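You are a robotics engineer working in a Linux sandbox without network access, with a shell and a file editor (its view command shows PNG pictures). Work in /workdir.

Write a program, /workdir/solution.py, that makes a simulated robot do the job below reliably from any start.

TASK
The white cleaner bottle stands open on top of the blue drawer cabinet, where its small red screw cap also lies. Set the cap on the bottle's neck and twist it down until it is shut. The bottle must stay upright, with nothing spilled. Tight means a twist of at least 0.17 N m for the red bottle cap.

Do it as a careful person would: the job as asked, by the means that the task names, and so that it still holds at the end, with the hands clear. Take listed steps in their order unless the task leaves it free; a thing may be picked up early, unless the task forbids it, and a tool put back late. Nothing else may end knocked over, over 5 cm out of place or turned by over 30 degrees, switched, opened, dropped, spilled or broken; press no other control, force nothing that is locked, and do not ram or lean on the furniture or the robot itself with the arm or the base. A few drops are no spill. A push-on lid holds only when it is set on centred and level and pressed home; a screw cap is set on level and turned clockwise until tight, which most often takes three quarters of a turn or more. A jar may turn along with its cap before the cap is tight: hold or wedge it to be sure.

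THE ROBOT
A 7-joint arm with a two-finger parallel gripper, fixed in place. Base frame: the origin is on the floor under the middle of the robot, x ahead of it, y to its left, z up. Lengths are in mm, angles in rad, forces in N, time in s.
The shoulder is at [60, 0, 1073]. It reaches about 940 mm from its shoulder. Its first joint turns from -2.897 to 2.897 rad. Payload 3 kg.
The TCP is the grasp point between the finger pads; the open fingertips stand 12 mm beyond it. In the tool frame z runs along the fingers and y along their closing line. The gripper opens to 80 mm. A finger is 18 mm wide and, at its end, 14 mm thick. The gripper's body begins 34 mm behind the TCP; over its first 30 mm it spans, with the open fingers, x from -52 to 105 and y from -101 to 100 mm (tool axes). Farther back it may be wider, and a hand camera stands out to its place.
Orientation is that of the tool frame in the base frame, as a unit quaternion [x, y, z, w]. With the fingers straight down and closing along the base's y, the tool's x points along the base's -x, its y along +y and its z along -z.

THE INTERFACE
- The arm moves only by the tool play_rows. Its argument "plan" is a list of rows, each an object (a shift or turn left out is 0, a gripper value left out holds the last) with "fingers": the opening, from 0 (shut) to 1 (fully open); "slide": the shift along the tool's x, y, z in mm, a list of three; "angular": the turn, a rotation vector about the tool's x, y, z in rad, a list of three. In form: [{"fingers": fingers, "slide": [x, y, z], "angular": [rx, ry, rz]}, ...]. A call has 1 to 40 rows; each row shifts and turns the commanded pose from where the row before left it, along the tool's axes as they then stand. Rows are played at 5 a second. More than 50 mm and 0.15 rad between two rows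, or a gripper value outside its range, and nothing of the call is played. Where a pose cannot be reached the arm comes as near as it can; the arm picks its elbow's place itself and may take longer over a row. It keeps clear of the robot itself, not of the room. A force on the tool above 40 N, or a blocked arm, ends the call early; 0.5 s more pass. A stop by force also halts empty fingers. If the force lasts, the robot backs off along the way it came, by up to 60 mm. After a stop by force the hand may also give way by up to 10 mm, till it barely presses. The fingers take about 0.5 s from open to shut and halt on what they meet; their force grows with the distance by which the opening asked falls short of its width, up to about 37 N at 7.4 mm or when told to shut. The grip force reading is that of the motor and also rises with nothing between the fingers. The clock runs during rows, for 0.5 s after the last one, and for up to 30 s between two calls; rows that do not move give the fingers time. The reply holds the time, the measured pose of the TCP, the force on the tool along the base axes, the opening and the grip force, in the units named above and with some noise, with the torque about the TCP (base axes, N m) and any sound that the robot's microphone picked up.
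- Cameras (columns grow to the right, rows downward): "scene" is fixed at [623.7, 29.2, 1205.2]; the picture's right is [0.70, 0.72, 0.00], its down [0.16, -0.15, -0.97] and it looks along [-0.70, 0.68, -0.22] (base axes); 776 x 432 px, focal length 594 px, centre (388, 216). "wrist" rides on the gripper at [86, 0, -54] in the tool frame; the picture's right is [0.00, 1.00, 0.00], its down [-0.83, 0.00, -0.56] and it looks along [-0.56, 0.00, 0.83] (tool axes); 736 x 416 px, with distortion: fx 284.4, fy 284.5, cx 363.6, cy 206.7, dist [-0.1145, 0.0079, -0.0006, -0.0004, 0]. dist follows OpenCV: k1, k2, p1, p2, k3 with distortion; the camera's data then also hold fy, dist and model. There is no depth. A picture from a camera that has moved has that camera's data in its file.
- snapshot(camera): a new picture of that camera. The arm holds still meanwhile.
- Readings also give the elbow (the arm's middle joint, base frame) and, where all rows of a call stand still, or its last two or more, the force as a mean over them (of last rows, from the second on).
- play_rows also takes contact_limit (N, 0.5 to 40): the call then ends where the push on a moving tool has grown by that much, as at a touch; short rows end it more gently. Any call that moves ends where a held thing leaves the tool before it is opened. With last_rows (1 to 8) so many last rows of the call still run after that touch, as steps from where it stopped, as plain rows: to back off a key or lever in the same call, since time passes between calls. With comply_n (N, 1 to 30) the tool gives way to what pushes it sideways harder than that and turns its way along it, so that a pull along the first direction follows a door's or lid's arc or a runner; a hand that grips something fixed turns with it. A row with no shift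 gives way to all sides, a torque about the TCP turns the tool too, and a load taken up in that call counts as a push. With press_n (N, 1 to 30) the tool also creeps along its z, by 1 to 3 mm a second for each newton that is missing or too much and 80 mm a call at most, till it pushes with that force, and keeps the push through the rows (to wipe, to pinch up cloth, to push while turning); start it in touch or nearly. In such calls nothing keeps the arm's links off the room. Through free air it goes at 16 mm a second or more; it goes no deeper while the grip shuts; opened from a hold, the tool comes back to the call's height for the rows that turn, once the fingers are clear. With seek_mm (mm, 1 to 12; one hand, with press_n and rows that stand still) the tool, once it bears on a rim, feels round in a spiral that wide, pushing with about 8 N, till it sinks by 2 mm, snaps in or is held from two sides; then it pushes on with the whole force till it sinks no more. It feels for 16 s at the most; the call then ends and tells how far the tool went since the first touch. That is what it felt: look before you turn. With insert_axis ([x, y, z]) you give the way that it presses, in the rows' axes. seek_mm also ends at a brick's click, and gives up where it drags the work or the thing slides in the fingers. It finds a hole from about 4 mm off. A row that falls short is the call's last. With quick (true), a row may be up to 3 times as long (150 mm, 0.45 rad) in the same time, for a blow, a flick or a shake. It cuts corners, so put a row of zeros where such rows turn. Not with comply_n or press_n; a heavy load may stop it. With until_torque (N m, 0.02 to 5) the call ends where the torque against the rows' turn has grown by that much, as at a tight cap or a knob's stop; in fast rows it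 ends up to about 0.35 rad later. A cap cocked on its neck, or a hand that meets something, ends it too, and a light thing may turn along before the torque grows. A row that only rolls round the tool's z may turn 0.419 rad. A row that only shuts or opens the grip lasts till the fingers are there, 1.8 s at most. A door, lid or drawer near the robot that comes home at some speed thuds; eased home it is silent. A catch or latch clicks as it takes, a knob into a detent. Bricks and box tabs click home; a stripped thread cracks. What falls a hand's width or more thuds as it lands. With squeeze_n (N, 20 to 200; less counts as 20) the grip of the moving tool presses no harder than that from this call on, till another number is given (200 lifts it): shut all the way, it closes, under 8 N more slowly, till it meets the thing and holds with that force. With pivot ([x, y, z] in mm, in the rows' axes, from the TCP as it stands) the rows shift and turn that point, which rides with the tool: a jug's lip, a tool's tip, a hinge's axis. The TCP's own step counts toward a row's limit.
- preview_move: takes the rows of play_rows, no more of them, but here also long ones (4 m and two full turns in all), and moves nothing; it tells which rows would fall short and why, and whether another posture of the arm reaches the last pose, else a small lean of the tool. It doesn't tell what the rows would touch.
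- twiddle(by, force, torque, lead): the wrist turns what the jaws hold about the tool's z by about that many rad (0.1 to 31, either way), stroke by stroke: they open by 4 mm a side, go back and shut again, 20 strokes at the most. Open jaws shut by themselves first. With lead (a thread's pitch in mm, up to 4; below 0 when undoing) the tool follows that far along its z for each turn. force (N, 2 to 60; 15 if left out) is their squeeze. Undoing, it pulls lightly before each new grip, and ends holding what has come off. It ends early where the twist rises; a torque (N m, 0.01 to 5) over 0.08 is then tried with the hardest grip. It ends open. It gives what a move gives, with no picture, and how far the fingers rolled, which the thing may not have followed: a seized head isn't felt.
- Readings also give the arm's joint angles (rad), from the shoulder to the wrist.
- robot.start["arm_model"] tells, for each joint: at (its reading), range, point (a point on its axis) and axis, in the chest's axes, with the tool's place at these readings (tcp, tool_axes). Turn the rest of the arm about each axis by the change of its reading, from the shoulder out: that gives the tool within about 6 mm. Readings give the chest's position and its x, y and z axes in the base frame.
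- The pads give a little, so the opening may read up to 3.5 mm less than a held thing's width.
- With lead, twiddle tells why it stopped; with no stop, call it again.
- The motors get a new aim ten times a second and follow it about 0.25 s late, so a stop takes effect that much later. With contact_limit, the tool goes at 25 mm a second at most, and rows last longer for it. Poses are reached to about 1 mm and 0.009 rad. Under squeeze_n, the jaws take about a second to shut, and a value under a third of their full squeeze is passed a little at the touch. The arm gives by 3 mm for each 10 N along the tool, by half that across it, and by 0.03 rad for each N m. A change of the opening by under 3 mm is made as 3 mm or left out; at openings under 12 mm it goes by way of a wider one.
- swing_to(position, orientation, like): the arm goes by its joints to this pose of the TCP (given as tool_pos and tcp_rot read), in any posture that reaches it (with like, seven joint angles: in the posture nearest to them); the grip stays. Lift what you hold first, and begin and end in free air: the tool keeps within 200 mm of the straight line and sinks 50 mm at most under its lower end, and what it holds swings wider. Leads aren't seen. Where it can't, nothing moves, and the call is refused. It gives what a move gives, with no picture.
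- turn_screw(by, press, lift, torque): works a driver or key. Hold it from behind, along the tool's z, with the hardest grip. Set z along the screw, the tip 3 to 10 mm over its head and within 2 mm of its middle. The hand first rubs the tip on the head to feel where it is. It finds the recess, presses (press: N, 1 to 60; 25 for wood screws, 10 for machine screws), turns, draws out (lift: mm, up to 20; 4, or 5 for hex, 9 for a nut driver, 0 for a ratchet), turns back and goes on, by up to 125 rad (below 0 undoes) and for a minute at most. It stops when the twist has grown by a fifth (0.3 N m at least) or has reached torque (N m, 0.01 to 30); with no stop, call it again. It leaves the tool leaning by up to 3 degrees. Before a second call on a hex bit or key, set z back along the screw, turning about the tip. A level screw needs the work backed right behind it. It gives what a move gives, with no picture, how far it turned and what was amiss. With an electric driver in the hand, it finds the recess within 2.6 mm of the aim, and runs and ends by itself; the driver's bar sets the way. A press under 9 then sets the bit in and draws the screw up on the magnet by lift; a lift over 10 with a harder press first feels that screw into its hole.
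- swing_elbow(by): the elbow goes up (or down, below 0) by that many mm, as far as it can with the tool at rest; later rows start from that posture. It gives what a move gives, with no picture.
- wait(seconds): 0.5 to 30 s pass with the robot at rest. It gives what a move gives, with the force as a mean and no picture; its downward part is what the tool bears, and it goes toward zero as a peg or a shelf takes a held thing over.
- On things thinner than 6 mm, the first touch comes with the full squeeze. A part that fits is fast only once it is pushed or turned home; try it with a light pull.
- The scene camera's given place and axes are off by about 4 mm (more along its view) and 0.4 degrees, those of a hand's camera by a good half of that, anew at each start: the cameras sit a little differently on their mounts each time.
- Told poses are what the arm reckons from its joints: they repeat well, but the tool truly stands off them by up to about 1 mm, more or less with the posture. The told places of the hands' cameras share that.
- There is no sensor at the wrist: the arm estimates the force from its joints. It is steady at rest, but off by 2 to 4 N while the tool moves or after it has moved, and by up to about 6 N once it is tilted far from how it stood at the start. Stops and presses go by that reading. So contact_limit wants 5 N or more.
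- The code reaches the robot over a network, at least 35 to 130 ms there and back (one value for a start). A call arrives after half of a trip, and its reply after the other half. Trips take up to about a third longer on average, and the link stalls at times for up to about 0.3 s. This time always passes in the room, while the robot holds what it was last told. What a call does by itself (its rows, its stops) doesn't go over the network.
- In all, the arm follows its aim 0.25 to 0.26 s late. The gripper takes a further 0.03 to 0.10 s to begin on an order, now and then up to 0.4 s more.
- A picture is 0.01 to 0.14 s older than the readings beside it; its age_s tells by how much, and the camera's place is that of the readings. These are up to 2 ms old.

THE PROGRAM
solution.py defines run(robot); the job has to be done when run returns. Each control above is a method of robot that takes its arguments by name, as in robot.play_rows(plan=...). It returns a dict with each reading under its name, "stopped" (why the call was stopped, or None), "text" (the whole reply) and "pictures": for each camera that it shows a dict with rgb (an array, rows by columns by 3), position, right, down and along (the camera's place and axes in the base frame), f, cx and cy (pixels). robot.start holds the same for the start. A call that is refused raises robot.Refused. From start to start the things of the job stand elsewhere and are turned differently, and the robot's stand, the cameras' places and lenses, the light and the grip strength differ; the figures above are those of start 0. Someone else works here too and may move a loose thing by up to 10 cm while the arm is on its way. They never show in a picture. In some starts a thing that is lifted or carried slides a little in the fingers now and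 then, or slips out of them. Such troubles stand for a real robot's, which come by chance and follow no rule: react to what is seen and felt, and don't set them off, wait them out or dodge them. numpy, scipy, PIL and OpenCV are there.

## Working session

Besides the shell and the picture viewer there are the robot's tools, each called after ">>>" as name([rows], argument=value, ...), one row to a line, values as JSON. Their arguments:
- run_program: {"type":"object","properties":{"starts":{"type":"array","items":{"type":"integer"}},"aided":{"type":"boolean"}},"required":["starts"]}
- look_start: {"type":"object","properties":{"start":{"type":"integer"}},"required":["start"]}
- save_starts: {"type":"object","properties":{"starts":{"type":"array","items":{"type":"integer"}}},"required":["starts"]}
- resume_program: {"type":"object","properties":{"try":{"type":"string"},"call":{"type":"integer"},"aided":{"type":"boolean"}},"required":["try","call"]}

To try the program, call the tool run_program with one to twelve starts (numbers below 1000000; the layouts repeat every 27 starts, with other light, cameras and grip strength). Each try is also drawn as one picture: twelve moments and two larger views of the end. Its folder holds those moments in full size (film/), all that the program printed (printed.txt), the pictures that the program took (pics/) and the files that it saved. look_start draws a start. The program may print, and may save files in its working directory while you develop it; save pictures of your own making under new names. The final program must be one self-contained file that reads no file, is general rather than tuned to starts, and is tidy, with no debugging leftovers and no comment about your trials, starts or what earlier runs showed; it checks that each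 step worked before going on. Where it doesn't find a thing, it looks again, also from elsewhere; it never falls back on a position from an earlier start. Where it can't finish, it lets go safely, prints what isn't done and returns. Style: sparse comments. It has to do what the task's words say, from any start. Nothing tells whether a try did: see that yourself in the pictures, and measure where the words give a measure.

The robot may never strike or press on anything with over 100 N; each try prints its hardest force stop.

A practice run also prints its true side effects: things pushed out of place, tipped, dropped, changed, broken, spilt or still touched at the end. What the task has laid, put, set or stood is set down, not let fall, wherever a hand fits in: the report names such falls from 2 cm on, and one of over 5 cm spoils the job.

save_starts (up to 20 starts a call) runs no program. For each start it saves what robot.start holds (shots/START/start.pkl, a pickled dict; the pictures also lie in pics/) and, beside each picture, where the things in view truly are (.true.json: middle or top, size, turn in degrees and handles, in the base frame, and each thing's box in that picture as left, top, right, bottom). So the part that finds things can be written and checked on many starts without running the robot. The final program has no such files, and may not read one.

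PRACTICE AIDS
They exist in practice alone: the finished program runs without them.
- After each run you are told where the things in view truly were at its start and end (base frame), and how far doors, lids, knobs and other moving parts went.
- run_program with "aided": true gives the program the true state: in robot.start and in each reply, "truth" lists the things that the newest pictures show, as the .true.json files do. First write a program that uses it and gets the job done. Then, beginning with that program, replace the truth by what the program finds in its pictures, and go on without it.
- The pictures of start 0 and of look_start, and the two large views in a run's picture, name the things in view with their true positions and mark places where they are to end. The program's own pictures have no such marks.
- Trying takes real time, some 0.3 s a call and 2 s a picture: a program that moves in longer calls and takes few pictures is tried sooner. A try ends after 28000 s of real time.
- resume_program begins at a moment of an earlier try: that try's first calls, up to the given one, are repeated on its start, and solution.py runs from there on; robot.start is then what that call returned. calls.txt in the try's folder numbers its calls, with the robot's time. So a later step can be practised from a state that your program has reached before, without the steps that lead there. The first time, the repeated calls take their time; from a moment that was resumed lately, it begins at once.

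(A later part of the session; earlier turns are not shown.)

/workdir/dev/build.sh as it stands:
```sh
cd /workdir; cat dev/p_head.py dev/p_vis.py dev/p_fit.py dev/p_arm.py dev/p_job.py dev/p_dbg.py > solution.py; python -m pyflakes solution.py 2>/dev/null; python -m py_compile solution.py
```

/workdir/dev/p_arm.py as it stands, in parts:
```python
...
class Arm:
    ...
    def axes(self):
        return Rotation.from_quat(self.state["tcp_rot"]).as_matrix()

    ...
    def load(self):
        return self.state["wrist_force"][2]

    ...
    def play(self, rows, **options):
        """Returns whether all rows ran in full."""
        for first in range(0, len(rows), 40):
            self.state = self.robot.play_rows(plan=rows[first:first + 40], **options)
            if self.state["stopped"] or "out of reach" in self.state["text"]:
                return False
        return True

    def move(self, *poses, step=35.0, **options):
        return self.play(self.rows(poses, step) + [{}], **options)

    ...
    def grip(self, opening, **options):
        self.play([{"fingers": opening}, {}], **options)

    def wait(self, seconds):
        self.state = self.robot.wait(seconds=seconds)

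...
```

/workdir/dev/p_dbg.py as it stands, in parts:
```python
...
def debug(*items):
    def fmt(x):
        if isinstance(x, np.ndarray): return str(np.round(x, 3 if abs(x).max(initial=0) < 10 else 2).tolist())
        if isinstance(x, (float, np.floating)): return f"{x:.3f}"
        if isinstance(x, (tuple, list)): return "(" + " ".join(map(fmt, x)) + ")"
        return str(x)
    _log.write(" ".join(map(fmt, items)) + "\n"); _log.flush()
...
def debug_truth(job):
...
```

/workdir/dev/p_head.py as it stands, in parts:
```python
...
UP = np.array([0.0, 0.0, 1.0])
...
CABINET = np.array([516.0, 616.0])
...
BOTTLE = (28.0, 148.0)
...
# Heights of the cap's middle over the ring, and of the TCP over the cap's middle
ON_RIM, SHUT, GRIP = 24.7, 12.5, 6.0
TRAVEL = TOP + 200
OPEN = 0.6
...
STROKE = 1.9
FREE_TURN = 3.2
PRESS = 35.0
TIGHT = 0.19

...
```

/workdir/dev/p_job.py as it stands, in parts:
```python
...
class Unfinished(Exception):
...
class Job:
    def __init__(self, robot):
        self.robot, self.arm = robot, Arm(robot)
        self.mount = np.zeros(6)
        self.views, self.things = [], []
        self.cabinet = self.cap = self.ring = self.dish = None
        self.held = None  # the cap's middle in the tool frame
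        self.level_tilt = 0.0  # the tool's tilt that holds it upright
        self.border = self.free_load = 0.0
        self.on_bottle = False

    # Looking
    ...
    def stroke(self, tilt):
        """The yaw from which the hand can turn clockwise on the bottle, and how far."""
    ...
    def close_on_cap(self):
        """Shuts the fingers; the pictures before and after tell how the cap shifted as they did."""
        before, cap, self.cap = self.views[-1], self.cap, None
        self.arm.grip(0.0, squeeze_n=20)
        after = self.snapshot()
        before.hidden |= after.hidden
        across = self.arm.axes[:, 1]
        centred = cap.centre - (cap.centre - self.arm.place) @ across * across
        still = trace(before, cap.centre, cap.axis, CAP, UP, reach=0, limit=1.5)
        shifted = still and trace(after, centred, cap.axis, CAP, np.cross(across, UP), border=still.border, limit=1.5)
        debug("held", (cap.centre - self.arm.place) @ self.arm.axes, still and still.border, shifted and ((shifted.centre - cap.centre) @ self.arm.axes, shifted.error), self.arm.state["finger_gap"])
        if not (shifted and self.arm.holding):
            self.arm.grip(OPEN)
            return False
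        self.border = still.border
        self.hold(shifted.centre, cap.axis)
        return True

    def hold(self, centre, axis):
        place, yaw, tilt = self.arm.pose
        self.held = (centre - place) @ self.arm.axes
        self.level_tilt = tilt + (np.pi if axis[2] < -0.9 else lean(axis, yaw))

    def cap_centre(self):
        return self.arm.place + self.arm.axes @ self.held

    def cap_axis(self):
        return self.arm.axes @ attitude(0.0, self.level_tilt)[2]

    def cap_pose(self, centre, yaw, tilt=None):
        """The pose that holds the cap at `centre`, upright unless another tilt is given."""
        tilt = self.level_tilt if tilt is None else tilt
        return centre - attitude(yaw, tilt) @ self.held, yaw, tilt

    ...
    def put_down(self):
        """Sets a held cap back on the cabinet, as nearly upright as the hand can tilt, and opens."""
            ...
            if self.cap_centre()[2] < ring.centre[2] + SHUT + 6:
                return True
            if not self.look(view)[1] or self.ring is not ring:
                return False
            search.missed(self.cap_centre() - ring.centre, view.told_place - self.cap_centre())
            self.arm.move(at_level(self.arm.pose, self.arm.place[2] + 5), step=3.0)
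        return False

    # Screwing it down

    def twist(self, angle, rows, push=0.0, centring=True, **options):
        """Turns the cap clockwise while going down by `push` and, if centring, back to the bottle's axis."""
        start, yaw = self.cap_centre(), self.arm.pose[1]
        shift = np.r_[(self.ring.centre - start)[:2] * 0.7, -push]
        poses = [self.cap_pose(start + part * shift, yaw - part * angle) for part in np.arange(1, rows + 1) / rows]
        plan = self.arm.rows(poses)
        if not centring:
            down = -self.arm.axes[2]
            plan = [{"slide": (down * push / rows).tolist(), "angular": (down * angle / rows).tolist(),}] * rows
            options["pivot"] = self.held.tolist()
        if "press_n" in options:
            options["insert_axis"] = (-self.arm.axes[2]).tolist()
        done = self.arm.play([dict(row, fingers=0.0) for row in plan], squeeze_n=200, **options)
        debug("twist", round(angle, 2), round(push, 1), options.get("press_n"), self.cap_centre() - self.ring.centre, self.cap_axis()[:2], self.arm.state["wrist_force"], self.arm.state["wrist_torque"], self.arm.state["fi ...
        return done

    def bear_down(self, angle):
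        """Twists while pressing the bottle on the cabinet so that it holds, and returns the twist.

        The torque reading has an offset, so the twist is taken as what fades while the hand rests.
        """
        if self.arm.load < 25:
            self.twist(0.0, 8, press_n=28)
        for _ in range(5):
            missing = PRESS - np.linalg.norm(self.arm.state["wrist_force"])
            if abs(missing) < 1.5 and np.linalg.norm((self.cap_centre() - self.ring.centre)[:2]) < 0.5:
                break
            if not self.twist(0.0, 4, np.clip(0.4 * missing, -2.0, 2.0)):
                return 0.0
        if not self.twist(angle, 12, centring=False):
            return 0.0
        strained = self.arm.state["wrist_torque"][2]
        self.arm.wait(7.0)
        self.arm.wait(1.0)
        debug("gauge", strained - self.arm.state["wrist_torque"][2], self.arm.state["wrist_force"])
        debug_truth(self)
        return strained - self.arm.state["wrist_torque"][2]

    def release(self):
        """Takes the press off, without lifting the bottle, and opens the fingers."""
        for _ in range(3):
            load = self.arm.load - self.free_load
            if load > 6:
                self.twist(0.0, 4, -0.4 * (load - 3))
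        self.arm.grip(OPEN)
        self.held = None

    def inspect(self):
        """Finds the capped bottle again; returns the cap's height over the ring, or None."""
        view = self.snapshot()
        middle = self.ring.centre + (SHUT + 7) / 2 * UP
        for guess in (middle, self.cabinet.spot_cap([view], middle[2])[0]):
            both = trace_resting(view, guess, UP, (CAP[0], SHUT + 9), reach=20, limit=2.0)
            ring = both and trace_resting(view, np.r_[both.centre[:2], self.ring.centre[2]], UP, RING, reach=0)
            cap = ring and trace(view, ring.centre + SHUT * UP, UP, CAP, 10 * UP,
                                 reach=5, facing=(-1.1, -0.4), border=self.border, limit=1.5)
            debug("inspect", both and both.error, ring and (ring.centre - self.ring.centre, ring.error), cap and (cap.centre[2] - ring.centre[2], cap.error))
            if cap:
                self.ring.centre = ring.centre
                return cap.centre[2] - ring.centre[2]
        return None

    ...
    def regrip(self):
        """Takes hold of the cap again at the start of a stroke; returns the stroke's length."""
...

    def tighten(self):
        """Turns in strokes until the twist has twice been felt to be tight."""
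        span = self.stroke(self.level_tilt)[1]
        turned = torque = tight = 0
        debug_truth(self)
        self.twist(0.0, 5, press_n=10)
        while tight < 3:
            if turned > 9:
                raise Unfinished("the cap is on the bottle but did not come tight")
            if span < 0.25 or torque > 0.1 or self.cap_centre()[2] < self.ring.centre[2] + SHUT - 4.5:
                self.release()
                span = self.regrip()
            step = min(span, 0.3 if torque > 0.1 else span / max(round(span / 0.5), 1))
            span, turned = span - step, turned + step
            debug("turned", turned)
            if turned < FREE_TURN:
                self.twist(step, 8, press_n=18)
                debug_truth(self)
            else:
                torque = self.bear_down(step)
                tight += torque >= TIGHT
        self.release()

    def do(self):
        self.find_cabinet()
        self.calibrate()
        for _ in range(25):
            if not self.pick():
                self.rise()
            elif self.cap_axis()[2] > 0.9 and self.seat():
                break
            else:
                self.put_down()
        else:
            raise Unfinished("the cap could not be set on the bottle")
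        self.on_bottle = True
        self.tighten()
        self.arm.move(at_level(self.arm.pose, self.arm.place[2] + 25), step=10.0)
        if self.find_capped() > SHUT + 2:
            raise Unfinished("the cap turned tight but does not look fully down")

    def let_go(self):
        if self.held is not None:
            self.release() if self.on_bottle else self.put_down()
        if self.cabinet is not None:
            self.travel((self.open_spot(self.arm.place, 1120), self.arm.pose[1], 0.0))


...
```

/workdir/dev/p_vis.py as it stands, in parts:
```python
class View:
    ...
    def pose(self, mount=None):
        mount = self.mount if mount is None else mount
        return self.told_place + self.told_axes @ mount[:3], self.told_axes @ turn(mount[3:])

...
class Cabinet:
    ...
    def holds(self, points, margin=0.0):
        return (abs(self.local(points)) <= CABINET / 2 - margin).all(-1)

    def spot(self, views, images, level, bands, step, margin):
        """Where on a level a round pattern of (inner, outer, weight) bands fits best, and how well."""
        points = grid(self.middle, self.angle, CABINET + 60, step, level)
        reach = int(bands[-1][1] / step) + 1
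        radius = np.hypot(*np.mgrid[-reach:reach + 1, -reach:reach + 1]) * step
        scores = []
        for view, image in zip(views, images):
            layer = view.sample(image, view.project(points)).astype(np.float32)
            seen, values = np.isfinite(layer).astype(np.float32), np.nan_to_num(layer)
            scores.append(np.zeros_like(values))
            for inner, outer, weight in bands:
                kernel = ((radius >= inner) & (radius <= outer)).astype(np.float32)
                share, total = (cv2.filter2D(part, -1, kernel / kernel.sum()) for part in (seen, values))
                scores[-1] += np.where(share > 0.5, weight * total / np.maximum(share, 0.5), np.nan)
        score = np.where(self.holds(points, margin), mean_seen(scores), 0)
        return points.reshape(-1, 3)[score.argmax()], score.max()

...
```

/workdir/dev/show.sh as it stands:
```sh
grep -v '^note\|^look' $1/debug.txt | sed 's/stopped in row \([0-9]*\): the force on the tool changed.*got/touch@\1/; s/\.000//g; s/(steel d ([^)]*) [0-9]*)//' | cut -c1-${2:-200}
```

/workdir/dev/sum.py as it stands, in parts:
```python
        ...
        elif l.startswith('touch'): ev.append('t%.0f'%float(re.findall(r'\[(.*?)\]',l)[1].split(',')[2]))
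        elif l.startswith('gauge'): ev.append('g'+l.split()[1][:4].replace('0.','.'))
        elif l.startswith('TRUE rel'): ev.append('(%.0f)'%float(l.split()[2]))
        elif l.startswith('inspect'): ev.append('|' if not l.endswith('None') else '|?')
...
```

```bash
cd /workdir; cat dev/data.py | head -40; python - <<'EOF'
import glob,json,re
rows={}
for d in glob.glob('runs/0*_start*'):
    pass
for f in glob.glob('shots/*/pics/*.true.json'):
    s=int(f.split('/')[1])%27
    for t in json.load(open(f))['things']:
        rows.setdefault(s,{})[t['name']]=t['centre']
for s in sorted(rows):
    r=rows[s]; print(s, r.get('cleaner bottle'), r.get('red bottle cap'), r.get('blue wiping cloth'), r.get('sponge'), r.get('steel dish'))
EOF
```

```text
import glob, json, cv2, numpy as np, pickle, re
def pic(path):
    p=json.load(open(path[:-4]+'.json')); p['rgb']=cv2.imread(path)[:,:,::-1].copy(); return p
def pics(run, cam='wrist'):
    return [pic(f) for f in sorted(glob.glob(f'{run}/pics/*_{cam}.png'))]
def over(s):
    return pics(glob.glob(f'/workdir/runs/01[678]_start{s}')[0])[1:4]
def layout_truth(l):
    T={}
    for s in (l,l+27):
        for f in glob.glob(f'/workdir/shots/{s}/pics/*.true.json'):
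            for t in json.load(open(f))['things']: T[t['name']]=t
    for f in glob.glob(f'/workdir/runs/01[78]_start{l+108}/pics/*.true.json'):
        for t in json.load(open(f))['things']: T[t['name']]=t
    return T
0 [71.0, 594.0, 874.0] [261.0, 670.0, 808.0] [242.0, 482.0, 801.0] [-140.0, 580.0, 736.0] None
1 [45.0, 755.0, 874.0] None [242.0, 482.0, 801.0] None None
2 [203.0, 692.0, 874.0] None [242.0, 482.0, 801.0] None None
3 [135.0, 754.0, 874.0] None [292.0, 482.0, 801.0] None None
4 [461.0, 665.0, 874.0] None [292.0, 532.0, 801.0] [-90.0, 630.0, 736.0] None
5 [233.0, 717.0, 874.0] None [342.0, 532.0, 801.0] None None
6 [18.0, 820.0, 874.0] [100.0, 789.0, 808.0] [242.0, 532.0, 801.0] None None
7 [26.0, 685.0, 874.0] None None [-140.0, 580.0, 736.0] None
8 [239.0, 758.0, 874.0] None [292.0, 482.0, 801.0] [-90.0, 580.0, 736.0] None
9 [287.0, 745.0, 874.0] None None [-140.0, 580.0, 736.0] None
10 [174.0, 719.0, 874.0] None [292.0, 482.0, 801.0] None None
11 [107.0, 738.0, 874.0] None [342.0, 482.0, 801.0] [-40.0, 580.0, 736.0] None
12 [425.0, 402.0, 874.0] None None None [396.0, 509.0, 825.0]
13 [205.0, 734.0, 874.0] None [292.0, 482.0, 801.0] None None
14 [241.0, 650.0, 874.0] None [242.0, 482.0, 801.0] None None
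15 [90.0, 643.0, 874.0] None [242.0, 482.0, 801.0] None None
16 [147.0, 683.0, 874.0] None None [-90.0, 580.0, 736.0] None
17 [144.0, 703.0, 874.0] None None [-90.0, 580.0, 736.0] None
18 [209.0, 735.0, 874.0] None None [-40.0, 580.0, 736.0] None
19 [236.0, 736.0, 874.0] None [292.0, 532.0, 801.0] None None
20 [242.0, 693.0, 874.0] None [242.0, 482.0, 801.0] None None
21 [74.0, 779.0, 874.0] [68.0, 670.0, 808.0] [242.0, 482.0, 801.0] None None
22 [59.0, 769.0, 874.0] [115.0, 670.0, 808.0] [292.0, 482.0, 801.0] None [235.0, 770.0, 825.0]
23 [317.0, 702.0, 874.0] [200.0, 756.0, 808.0] [342.0, 482.0, 801.0] None None
24 [337.0, 383.0, 874.0] None None None None
25 [120.0, 721.0, 874.0] [228.0, 670.0, 808.0] [292.0, 482.0, 801.0] None [348.0, 770.0, 825.0]
26 [216.0, 797.0, 874.0] None None None None
```

View /workdir/runs/024_start11/film.png

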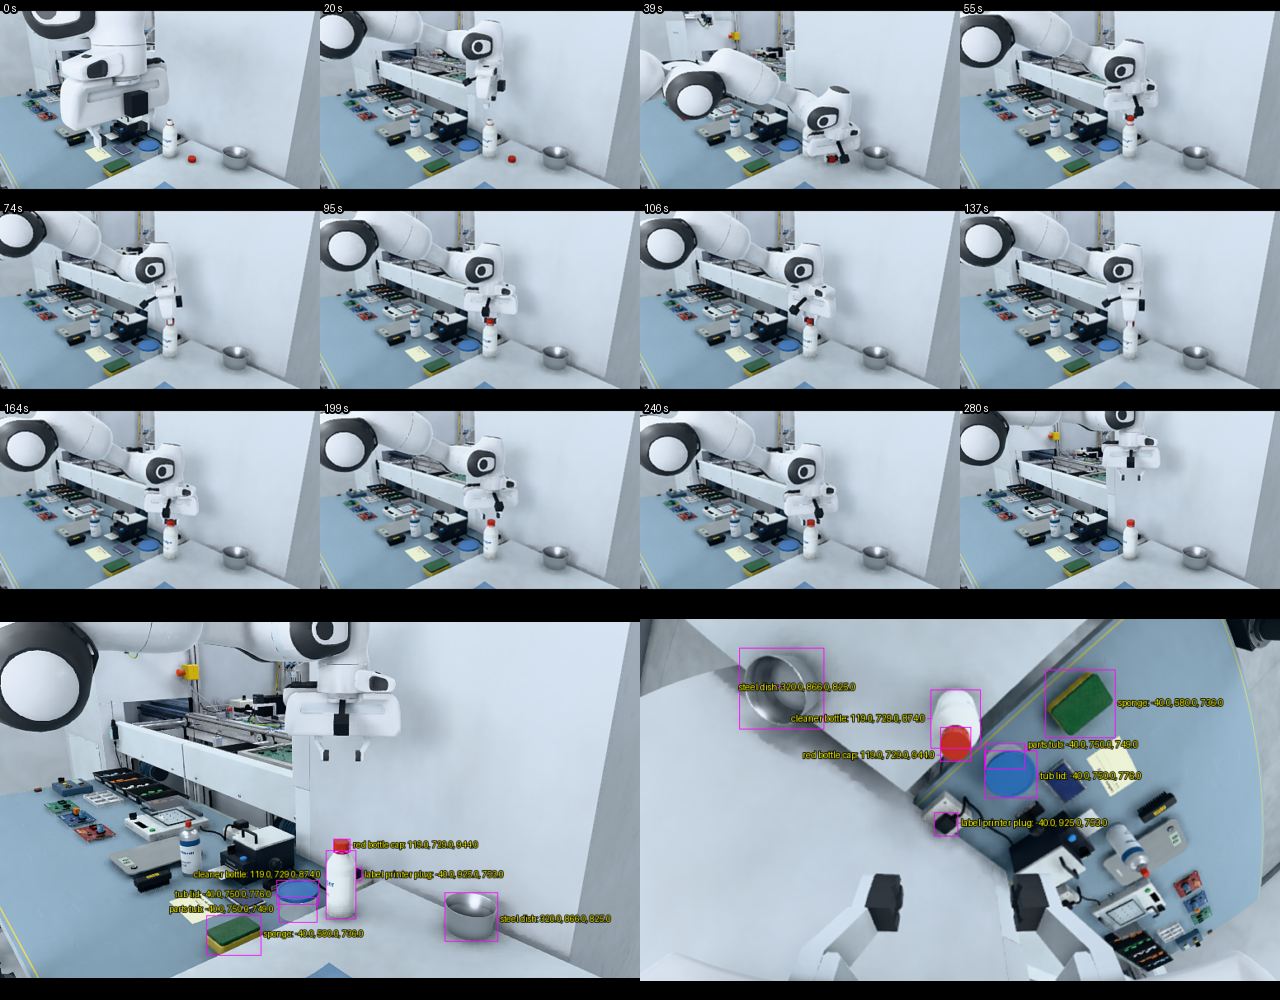

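```bash
cd /workdir; python - <<'EOF'
s=open('dev/p_job.py').read()

old=s[s.index('    # Screwing it down'):s.index('    def inspect(self):')]
new='''    # Screwing it down

    def press(self, force):
        """Sets the press on the cap in small steps, centring anew as the arm bends; returns whether it holds."""
        for _ in range(18):
            missing = force - self.arm.load
            aside = (self.ring.centre - self.cap_centre()) * [1, 1, 0]
            if abs(missing) < 1.5 and np.linalg.norm(aside) < 0.6:
                break
            target = self.cap_centre() + 0.7 * aside - np.clip(0.4 * missing, -2.0, 2.0) * UP
            self.arm.play(self.arm.rows([self.cap_pose(target, self.arm.pose[1])], 0.8) + [{}], squeeze_n=200)
            debug("press", force, self.cap_centre() - self.ring.centre, self.cap_axis()[:2], self.arm.state["wrist_force"], self.arm.state["wrist_torque"], self.arm.state["finger_gap"], self.arm.state["finger_force"], self.arm.state["stopped"])
            if force > self.arm.load and self.cap_centre()[2] < self.ring.centre[2] + SHUT - 4.5:
                return False
        return self.arm.holding

    def twist(self, angle):
        """Turns the cap clockwise about its own axis."""
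        done = self.arm.play([{"angular": (-self.arm.axes[2] * angle / 10).tolist()}] * 10, pivot=self.held.tolist())
        debug("twist", round(angle, 2), self.cap_centre() - self.ring.centre, self.cap_axis()[:2], self.arm.state["wrist_force"], self.arm.state["wrist_torque"], self.arm.state["finger_gap"], self.arm.state["finger_force"], self.arm.state["stopped"])
        return done

    def feel_twist(self, angle):
        """Twists and returns the torque; as the reading has an offset, only what comes and fades again counts."""
        self.arm.wait(1.0)
        before = self.arm.state["wrist_torque"][2]
        if not self.twist(angle):
            return 0.0
        strained = self.arm.state["wrist_torque"][2]
        self.arm.wait(7.0)
        self.arm.wait(1.0)
        debug("gauge", strained - self.arm.state["wrist_torque"][2], strained - before, self.cap_centre() - self.ring.centre, self.arm.state["wrist_force"])
        debug_truth(self)
        return strained - max(before, self.arm.state["wrist_torque"][2])

    def release(self):
        """Takes the press off and opens; a bottle that has crept away is eased back first."""
        self.press(self.free_load + 1)
        debug_truth(self)
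        astray = (self.home - self.ring.centre) * [1, 1, 0]
        if np.linalg.norm(astray) > 5:
            self.ring.centre += astray
            self.arm.move(self.cap_pose(self.cap_centre() + astray, self.arm.pose[1]), step=1.0, contact_limit=8)
            debug("HOME", astray, self.arm.state["wrist_force"], self.arm.state["stopped"])
            debug_truth(self)
        self.arm.grip(OPEN)
        self.held = None

'''
s=s.replace(old,new)

old=s[s.index('    def tighten(self):'):s.index('    def do(self):')]
new='''    def tighten(self):
        """Turns in strokes until the cap has twice felt tight; the press keeps the bottle from turning along."""
        span = self.stroke(self.level_tilt)[1]
        turned = torque = tight = 0
        debug_truth(self)
        for _ in range(60):
            free = turned < FREE_TURN
            if span < 0.15 or not self.press(LIGHT_PRESS if free else PRESS):
                self.release()
                span = self.regrip()
                continue
            step = min(span, 0.5 if free else 0.15 if torque > 0.12 else 0.3)
            span, turned = span - step, turned + step
            debug("turned", turned)
            if free:
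                self.twist(step)
                continue
            torque = self.feel_twist(step)
            tight += torque >= TIGHT
            if tight == 3:
                return self.release()
            if torque > 0.12:
                span = 0.0
        raise Unfinished("the cap is on the bottle but did not come tight")

'''
s=s.replace(old,new)
s=s.replace('''            self.arm.grip(0.0, squeeze_n=20)
        if not self.arm.holding:
            raise Unfinished("the cap could not be gripped on the bottle")''','''            self.arm.grip(0.0, squeeze_n=200)
        if not self.arm.holding:
            raise Unfinished("the cap could not be gripped on the bottle")''')
s=s.replace('''        self.on_bottle = False
''','''        self.home = None  # where the bottle is kept once the cap is on
''')
s=s.replace('''        self.on_bottle = True
''','''        self.hold(np.r_[self.ring.centre[:2], self.ring.centre[2] + SEATED], self.cap_axis())
        self.held[1] = 0.0
        self.ring.centre[:2] = self.cap_centre()[:2]
        self.home = self.cabinet.within(self.ring.centre, BOTTLE[0] + 12)
''')
s=s.replace("self.release() if self.on_bottle else self.put_down()","self.put_down() if self.home is None else self.release()")
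open('dev/p_job.py','w').write(s)

v=open('dev/p_vis.py').read()
v=v.replace('''    def spot(self, views, images''','''    def within(self, point, margin):
        """The nearest point that keeps a margin from the edges."""
        local = self.local(point)
        return point + self.axes[:, :2] @ (np.clip(local, margin - CABINET / 2, CABINET / 2 - margin) - local)

    def spot(self, views, images''')
open('dev/p_vis.py','w').write(v)
h=open('dev/p_head.py').read()
h=h.replace("ON_RIM, SHUT, GRIP = 24.7, 12.5, 6.0","ON_RIM, SEATED, SHUT, GRIP = 24.7, 15.2, 12.5, 6.0").replace("FREE_TURN = 3.2\nPRESS = 35.0\nTIGHT = 0.19","FREE_TURN = 3.6\nLIGHT_PRESS, PRESS = 14.0, 35.0\nTIGHT = 0.18")
open('dev/p_head.py','w').write(h)
m=open('dev/sum.py').read()
m=m.replace("ev.append('g'+l.split()[1][:4].replace('0.','.'))","ev.append('g'+'/'.join(x[:-1].replace('0.','.') for x in l.split()[1:3]))\n        elif l.startswith('HOME'): ev.append('H')")
m=m.replace("ev.append('(%.0f)'%float(l.split()[2]))","ev.append('(%.0f)'%float(l.split()[2])) if ev[-1][0]=='g' else None")
open('dev/sum.py','w').write(m)
EOF
sh dev/build.sh
```

```text
(no output)
```

>>> run_program(starts=[11,22,5,13,15,16], aided=true)

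```text
start 11: the program ran to its end; ended at 470 s after 306 calls; force stops 0; side effects: none; picture: runs/026_start11/film.png
truly, at the start (base frame, mm): cleaner bottle middle [107.0, 738.0, 874.0], turned 1.0 degrees; blue wiping cloth middle [342.0, 482.0, 801.0], its own corners [[216.0, 360.0, 801.0], [455.0, 355.0, 802.0], [462.0, 597.0, 801.0], [223.0, 601.0, 801.0]], 100% lying open
truly, at the end (base frame, mm): cleaner bottle middle [119.0, 740.0, 874.0], turned -39.0 degrees; red bottle cap middle [119.0, 740.0, 944.0], turned 56.0 degrees; tub lid middle [-40.0, 750.0, 776.0], turned 0.0 degrees; steel dish middle [320.0, 866.0, 825.0], turned 0.0 degrees; parts tub middle [-40.0, 750.0, 749.0], turned 0.0 degrees; label printer plug middle [-40.0, 925.0, 753.0], turned 0.0 degrees; sponge middle [-40.0, 580.0, 736.0]
truly, parts that move: print button slides from 0 (shut) to 3 (open) mm: -0 at the start, -0 to -0 on the way, -0 at the end; label printer lid turns from 0 (shut) to 100 (open) degrees: -0 at the start, -0 to -0 on the way, -0 at the end
The cap is on the bottle and tight.

start 22: the program ran to its end; ended at 462 s after 289 calls; force stops 0; side effects: none; picture: runs/026_start22/film.png
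truly, at the start (base frame, mm): cleaner bottle middle [59.0, 769.0, 874.0], turned -157.0 degrees; blue wiping cloth middle [292.0, 482.0, 801.0], its own corners [[166.0, 360.0, 801.0], [405.0, 355.0, 802.0], [412.0, 597.0, 801.0], [173.0, 601.0, 801.0]], 100% lying open; red bottle cap middle [115.0, 670.0, 808.0], turned 0.0 degrees; steel dish middle [235.0, 770.0, 825.0], turned 0.0 degrees; top cabinet drawer middle [290.0, 474.0, 670.0], slid to 0.0 (shut 0.0, open 420.0)
truly, at the end (base frame, mm): cleaner bottle middle [69.0, 769.0, 874.0], turned 179.0 degrees; red bottle cap middle [69.0, 769.0, 944.0], turned 174.0 degrees; steel dish middle [235.0, 770.0, 825.0], turned 0.0 degrees; tub lid middle [-90.0, 750.0, 776.0], turned 0.0 degrees; parts tub middle [-90.0, 750.0, 749.0], turned 0.0 degrees; label printer plug middle [-90.0, 925.0, 753.0], turned 0.0 degrees; sponge middle [-90.0, 580.0, 736.0]
truly, parts that move: top cabinet drawer slides from 0 (shut) to 420 (open) mm: 0 at the start, 0 to 0 on the way, 0 at the end; print button slides from 0 (shut) to 3 (open) mm: -0 at the start, -0 to -0 on the way, -0 at the end; label printer lid turns from 0 (shut) to 100 (open) degrees: -0 at the start, -0 to -0 on the way, -0 at the end
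The cap is on the bottle and tight.

start 5: the program ran to its end; ended at 541 s after 354 calls; force stops 0; side effects: none; picture: runs/026_start5/film.png
truly, at the start (base frame, mm): cleaner bottle middle [233.0, 717.0, 874.0], turned 64.0 degrees; blue wiping cloth middle [342.0, 532.0, 801.0], its own corners [[216.0, 410.0, 801.0], [455.0, 405.0, 802.0], [462.0, 647.0, 801.0], [223.0, 651.0, 801.0]], 100% lying open
truly, at the end (base frame, mm): cleaner bottle middle [235.0, 723.0, 874.0], turned -25.0 degrees; red bottle cap middle [235.0, 723.0, 944.0], turned 150.0 degrees; steel dish middle [275.0, 820.0, 825.0], turned 0.0 degrees; blue wiping cloth middle [342.0, 532.0, 801.0], its own corners [[216.0, 410.0, 801.0], [455.0, 405.0, 802.0], [462.0, 647.0, 801.0], [223.0, 651.0, 801.0]], 100% lying open; tub lid middle [-40.0, 800.0, 776.0], turned 0.0 degrees
truly, parts that move: top cabinet drawer slides from 0 (shut) to 420 (open) mm: 0 at the start, 0 to 0 on the way, 0 at the end
The cap is on the bottle and tight.

start 13: the program ran to its end; ended at 586 s after 367 calls; force stops 1, the hardest at 40 N; side effects: none; picture: runs/026_start13/film.png
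truly, at the start (base frame, mm): cleaner bottle middle [205.0, 734.0, 874.0], turned 85.0 degrees; blue wiping cloth middle [292.0, 482.0, 801.0], its own corners [[166.0, 360.0, 801.0], [405.0, 355.0, 802.0], [412.0, 597.0, 801.0], [173.0, 601.0, 801.0]], 100% lying open
truly, at the end (base frame, mm): cleaner bottle middle [204.0, 737.0, 874.0], turned -52.0 degrees; red bottle cap middle [204.0, 737.0, 944.0], turned 98.0 degrees; steel dish middle [426.0, 770.0, 825.0], turned 0.0 degrees; blue wiping cloth middle [292.0, 482.0, 801.0], its own corners [[166.0, 360.0, 801.0], [405.0, 355.0, 802.0], [412.0, 597.0, 801.0], [173.0, 601.0, 801.0]], 100% lying open
truly, parts that move: top cabinet drawer slides from 0 (shut) to 420 (open) mm: 0 at the start, 0 to 0 on the way, 0 at the end; middle cabinet drawer slides from 0 (shut) to 420 (open) mm: 0 at the start, 0 to 0 on the way, 0 at the end
The cap is on the bottle and tight.

start 15: the program ran to its end; ended at 102 s after 59 calls; force stops 0; side effects: solvent/cap is still touched; picture: runs/026_start15/film.png
truly, at the start (base frame, mm): cleaner bottle middle [90.0, 643.0, 874.0], turned -4.0 degrees; blue wiping cloth middle [242.0, 482.0, 801.0], its own corners [[116.0, 360.0, 801.0], [355.0, 355.0, 802.0], [362.0, 597.0, 801.0], [123.0, 601.0, 801.0]], 100% lying open
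truly, at the end (base frame, mm): cleaner bottle middle [90.0, 643.0, 874.0], turned -4.0 degrees; red bottle cap middle [267.0, 587.0, 990.0], turned 107.0 degrees; blue wiping cloth middle [242.0, 482.0, 801.0], its own corners [[116.0, 360.0, 801.0], [355.0, 355.0, 802.0], [362.0, 597.0, 801.0], [123.0, 601.0, 801.0]], 100% lying open; steel dish middle [344.0, 770.0, 825.0], turned 0.0 degrees; top cabinet drawer middle [240.0, 474.0, 670.0], slid to 0.0 (shut 0.0, open 420.0)
truly, parts that move: top cabinet drawer slides from 0 (shut) to 420 (open) mm: 0 at the start, 0 to 0 on the way, 0 at the end
Not done: there is no room to put the cap down
The hand could not be taken clear: there is no room to put the cap down

start 16: the program ran to its end; ended at 531 s after 353 calls; force stops 0; side effects: none; picture: runs/026_start16/film.png
truly, at the start (base frame, mm): cleaner bottle middle [147.0, 683.0, 874.0], turned 103.0 degrees; sponge middle [-90.0, 580.0, 736.0]; tub lid middle [-90.0, 750.0, 776.0], turned 0.0 degrees; job card middle [-270.0, 590.0, 720.0], turned -3.0 degrees
truly, at the end (base frame, mm): cleaner bottle middle [146.0, 684.0, 874.0], turned 22.0 degrees; red bottle cap middle [146.0, 684.0, 944.0], turned -6.0 degrees; steel dish middle [384.0, 770.0, 825.0], turned 0.0 degrees; blue wiping cloth middle [292.0, 482.0, 801.0], its own corners [[166.0, 360.0, 801.0], [405.0, 355.0, 802.0], [412.0, 597.0, 801.0], [173.0, 601.0, 801.0]], 100% lying open; tub lid middle [-90.0, 750.0, 776.0], turned 0.0 degrees
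truly, parts that move: top cabinet drawer slides from 0 (shut) to 420 (open) mm: 0 at the start, 0 to 0 on the way, 0 at the end
The cap is on the bottle and tight.
```

```bash
cd /workdir; python dev/sum.py 026; sh dev/show.sh runs/026_start15 220 | sed -n '/^dish/,$p'
```

```text
start5 G w s t23 t23 t23 t24 t23 t14 | | g.01/.03 (230) g.03/.20 (247) g.19/.08 (260) g.22/.30 (263) H | g.21/.01 (262) g.27/.06 (263) g.23/.40 (263) | g.13/.17 (263) H | g.24/.12 (263) | g.20/.20 (263) | OK
start11 G s t15 H [B@99s>120,738 t0] | | g.02/.00 (235) g.11/.16 (251) g.22/.15 (262) | g.20/.30 (263) H | g.23/.16 (263) | g.19/.28 (264) | g.26/.32 (264) | OK
start13 G t15 | | g.00/.08 (233) g.14/.11 (250) g.23/.29 (261) | g.27/.16 (263) | g.16/-.03 (262) g.13/-.13 (263) g.01/.21 (263) g.13/.05 (263) g.26/.01 (263) g.17/.07 (262) STOP( stopped in row 4: the force on the tool pass) g.13/.20 (263) H | g.26/.24 (263) | g.22/.33 (262) | OK
start15 G STOP( stopped in row 8: the held thing left the to) LOST G STOP( stopped in row 5: the held thing left the to) [C@73s>268,587 t178] LOST G Not done: there is no room to put the cap down
The hand could not be taken clear: there is no room to put the cap down
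start16 G t24 t25 t15 | | g-.27/-.10 (232) g.08/-.12 (249) g.21/.17 (261) | g.14/.12 (261) g.23/.34 (262) | g.21/.13 (262) H | g.20/.34 (262) | g.23/.14 (263) [B@458s>141,678 t0] | g.20/.01 (263) g.26/.18 (263) H | OK
start22 G t25 LOST P [C@84s>359,662 t0] G t24 t25 t24 t25 t25 t15 H [B@196s>68,769 t0] | | g.04/.05 (234) g.12/.05 (250) g.22/.24 (262) | g.18/.35 (263) | g.22/.20 (262) H | OK
dish [342.01, 767.97, 850.0] 0.217
option 9.200 ([222.75, 669.18, 814.0] 6.074 0) 25.656
PIC 25.700 ([222.2, 669.7, 999.5] 6.073 0.001) -1.593 ((cleaner (90 643 874) 0) (red bot (224 670 808) 0) )
hollow 15.549 [0.0, 0.0, 1.0] 1 1.321 0.114
dish [338.01, 763.97, 850.0] 0.220
PIC 32.600 ([222.8, 669.9, 860.9] 6.075 -0) -1.595 ((cleaner (90 643 874) 0) (red bot (224 670 808) 0) )
hollow 24.548 [0.0, 0.0, 1.0] 1 1.098 0.071
PIC 35.600 ([221.9, 668.5, 814.1] 6.075 -0) -1.588 ((cleaner (90 643 874) 0) (red bot (224 670 808) 0) )
hollow 23.782 [0.0, 0.0, 1.0] 1 1.114 0.044
PIC 37.900 ([222.3, 668.6, 813.5] 6.075 -0) -1.588 ((cleaner (90 643 874) 0) (red bot (224 668 808) 0) )
held [0.48, -0.855, 5.918] 0.379 ([-0.477, 0.855, 0.0] 0.721) 29.100
STOP 40.100 [222.3, 668.6, 954.3] stopped in row 8: the held thing left the tool; the commanded pose is now the measured one () (1.309 0.541 0.028 1.604 -0.016 0.998 -1.592)
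PIC 40.100 ([222.3, 668.6, 954.3] 6.073 -0.002) -1.592 ((cleaner (90 643 874) 0) (red bot (219 671 808) 0) )
hold False 12.900
PIC 49.600 ([237.7, 686.4, 1089.8] 3.561 -0.003) 0.806 ((cleaner (90 643 874) 0) (red bot (219 671 808) 0) )
NEW THING (15 16) [218.21, 670.58, 808.0] [0.0, 0.0, 1.0] 0.317 None
hollow 12.281 [0.0, 0.0, 1.0] 1 1.356 0.132
dish [338.01, 763.97, 850.0] 0.235
option 9.200 ([218.2, 670.57, 814.0] 6.081 0) 26.799
PIC 57.100 ([218.3, 669.8, 1000.0] 6.077 0.004) -1.574 ((cleaner (90 643 874) 0) (red bot (219 671 808) 0) )
hollow 15.466 [0.0, 0.0, 1.0] 1 1.298 0.110
dish [334.01, 759.97, 850.0] 0.244
PIC 64 ([217.5, 669.9, 857.7] 6.087 -0.002) -1.592 ((cleaner (90 643 874) 0) (red bot (219 671 808) 0) )
hollow 24.757 [0.0, 0.0, 1.0] 1 1.194 0.072
PIC 66.800 ([218.6, 670.9, 814.3] 6.077 -0.001) -1.580 ((cleaner (90 643 874) 0) (red bot (219 671 808) 0) )
hollow 23.319 [0.0, 0.0, 1.0] 1 1.124 0.027
PIC 69.100 ([218.7, 670.9, 814.3] 6.077 -0.001) -1.581 ((cleaner (90 643 874) 0) (red bot (218 671 808) 0) )
held [-0.434, 0.466, 6.337] 0.475 ([-0.477, -0.466, 0.001] 0.802) 29.100
STOP 73.500 [161.1, 657.4, 999.6] stopped in row 5: the held thing left the tool; the commanded pose is now the measured one () (1.361 0.417 0.065 1.681 -0.035 1.042 -1.381)
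PIC 73.500 ([161.1, 657.4, 999.6] 5.962 0.004) -1.381 ((cleaner (90 643 874) 0) (red bot (268 587 809) 178) )
hold False 12.900
PIC 81.400 ([238.7, 686.2, 1089.1] 3.559 0.004) 0.827 ((cleaner (90 643 874) 0) (red bot (268 587 809) 178) )
NEW THING (15 16) [268.73, 585.23, 808.0] [0.0, 0.0, 1.0] 0.289 None
hollow 11.123 [0.0, 0.0, 1.0] 1 0.599 -0.824
dish [350.01, 771.97, 850.0] 0.245
option -73.679 ([268.94, 581.7, 816.99] 4.770 -0.489) 59.014
PIC 87.100 ([268.8, 581.4, 999.9] 4.767 -0.486) -0.846 ((cleaner (90 643 874) 0) (red bot (268 587 809) 178) )
hollow 16.589 [-0.0, -0.0, 1.0] 1 0.576 -0.776
dish [338.01, 759.97, 850.0] 0.211
PIC 93.800 ([268.6, 583.9, 865.0] 4.775 -0.494) -1.271 ((cleaner (90 643 874) 0) (red bot (268 587 809) 178) )
hollow 18.259 [-0.0, -0.0, 1.0] 1 0.831 -0.522
PIC 96.900 ([267.4, 582.1, 819.8] 4.767 -0.494) -1.401 ((cleaner (90 643 874) 0) (red bot (268 587 809) 178) )
hollow 6.625 [-0.0, -0.0, 1.0] 1 1.591 -0.563
PIC 99.200 ([267.4, 582.0, 819.8] 4.767 -0.494) -1.401 ((cleaner (90 643 874) 0) (red bot (267 586 809) 178) )
held [1.7, -0.45, 10.96] 0.048 ([0.092, 0.448, -0.049] 0.385) 29
```

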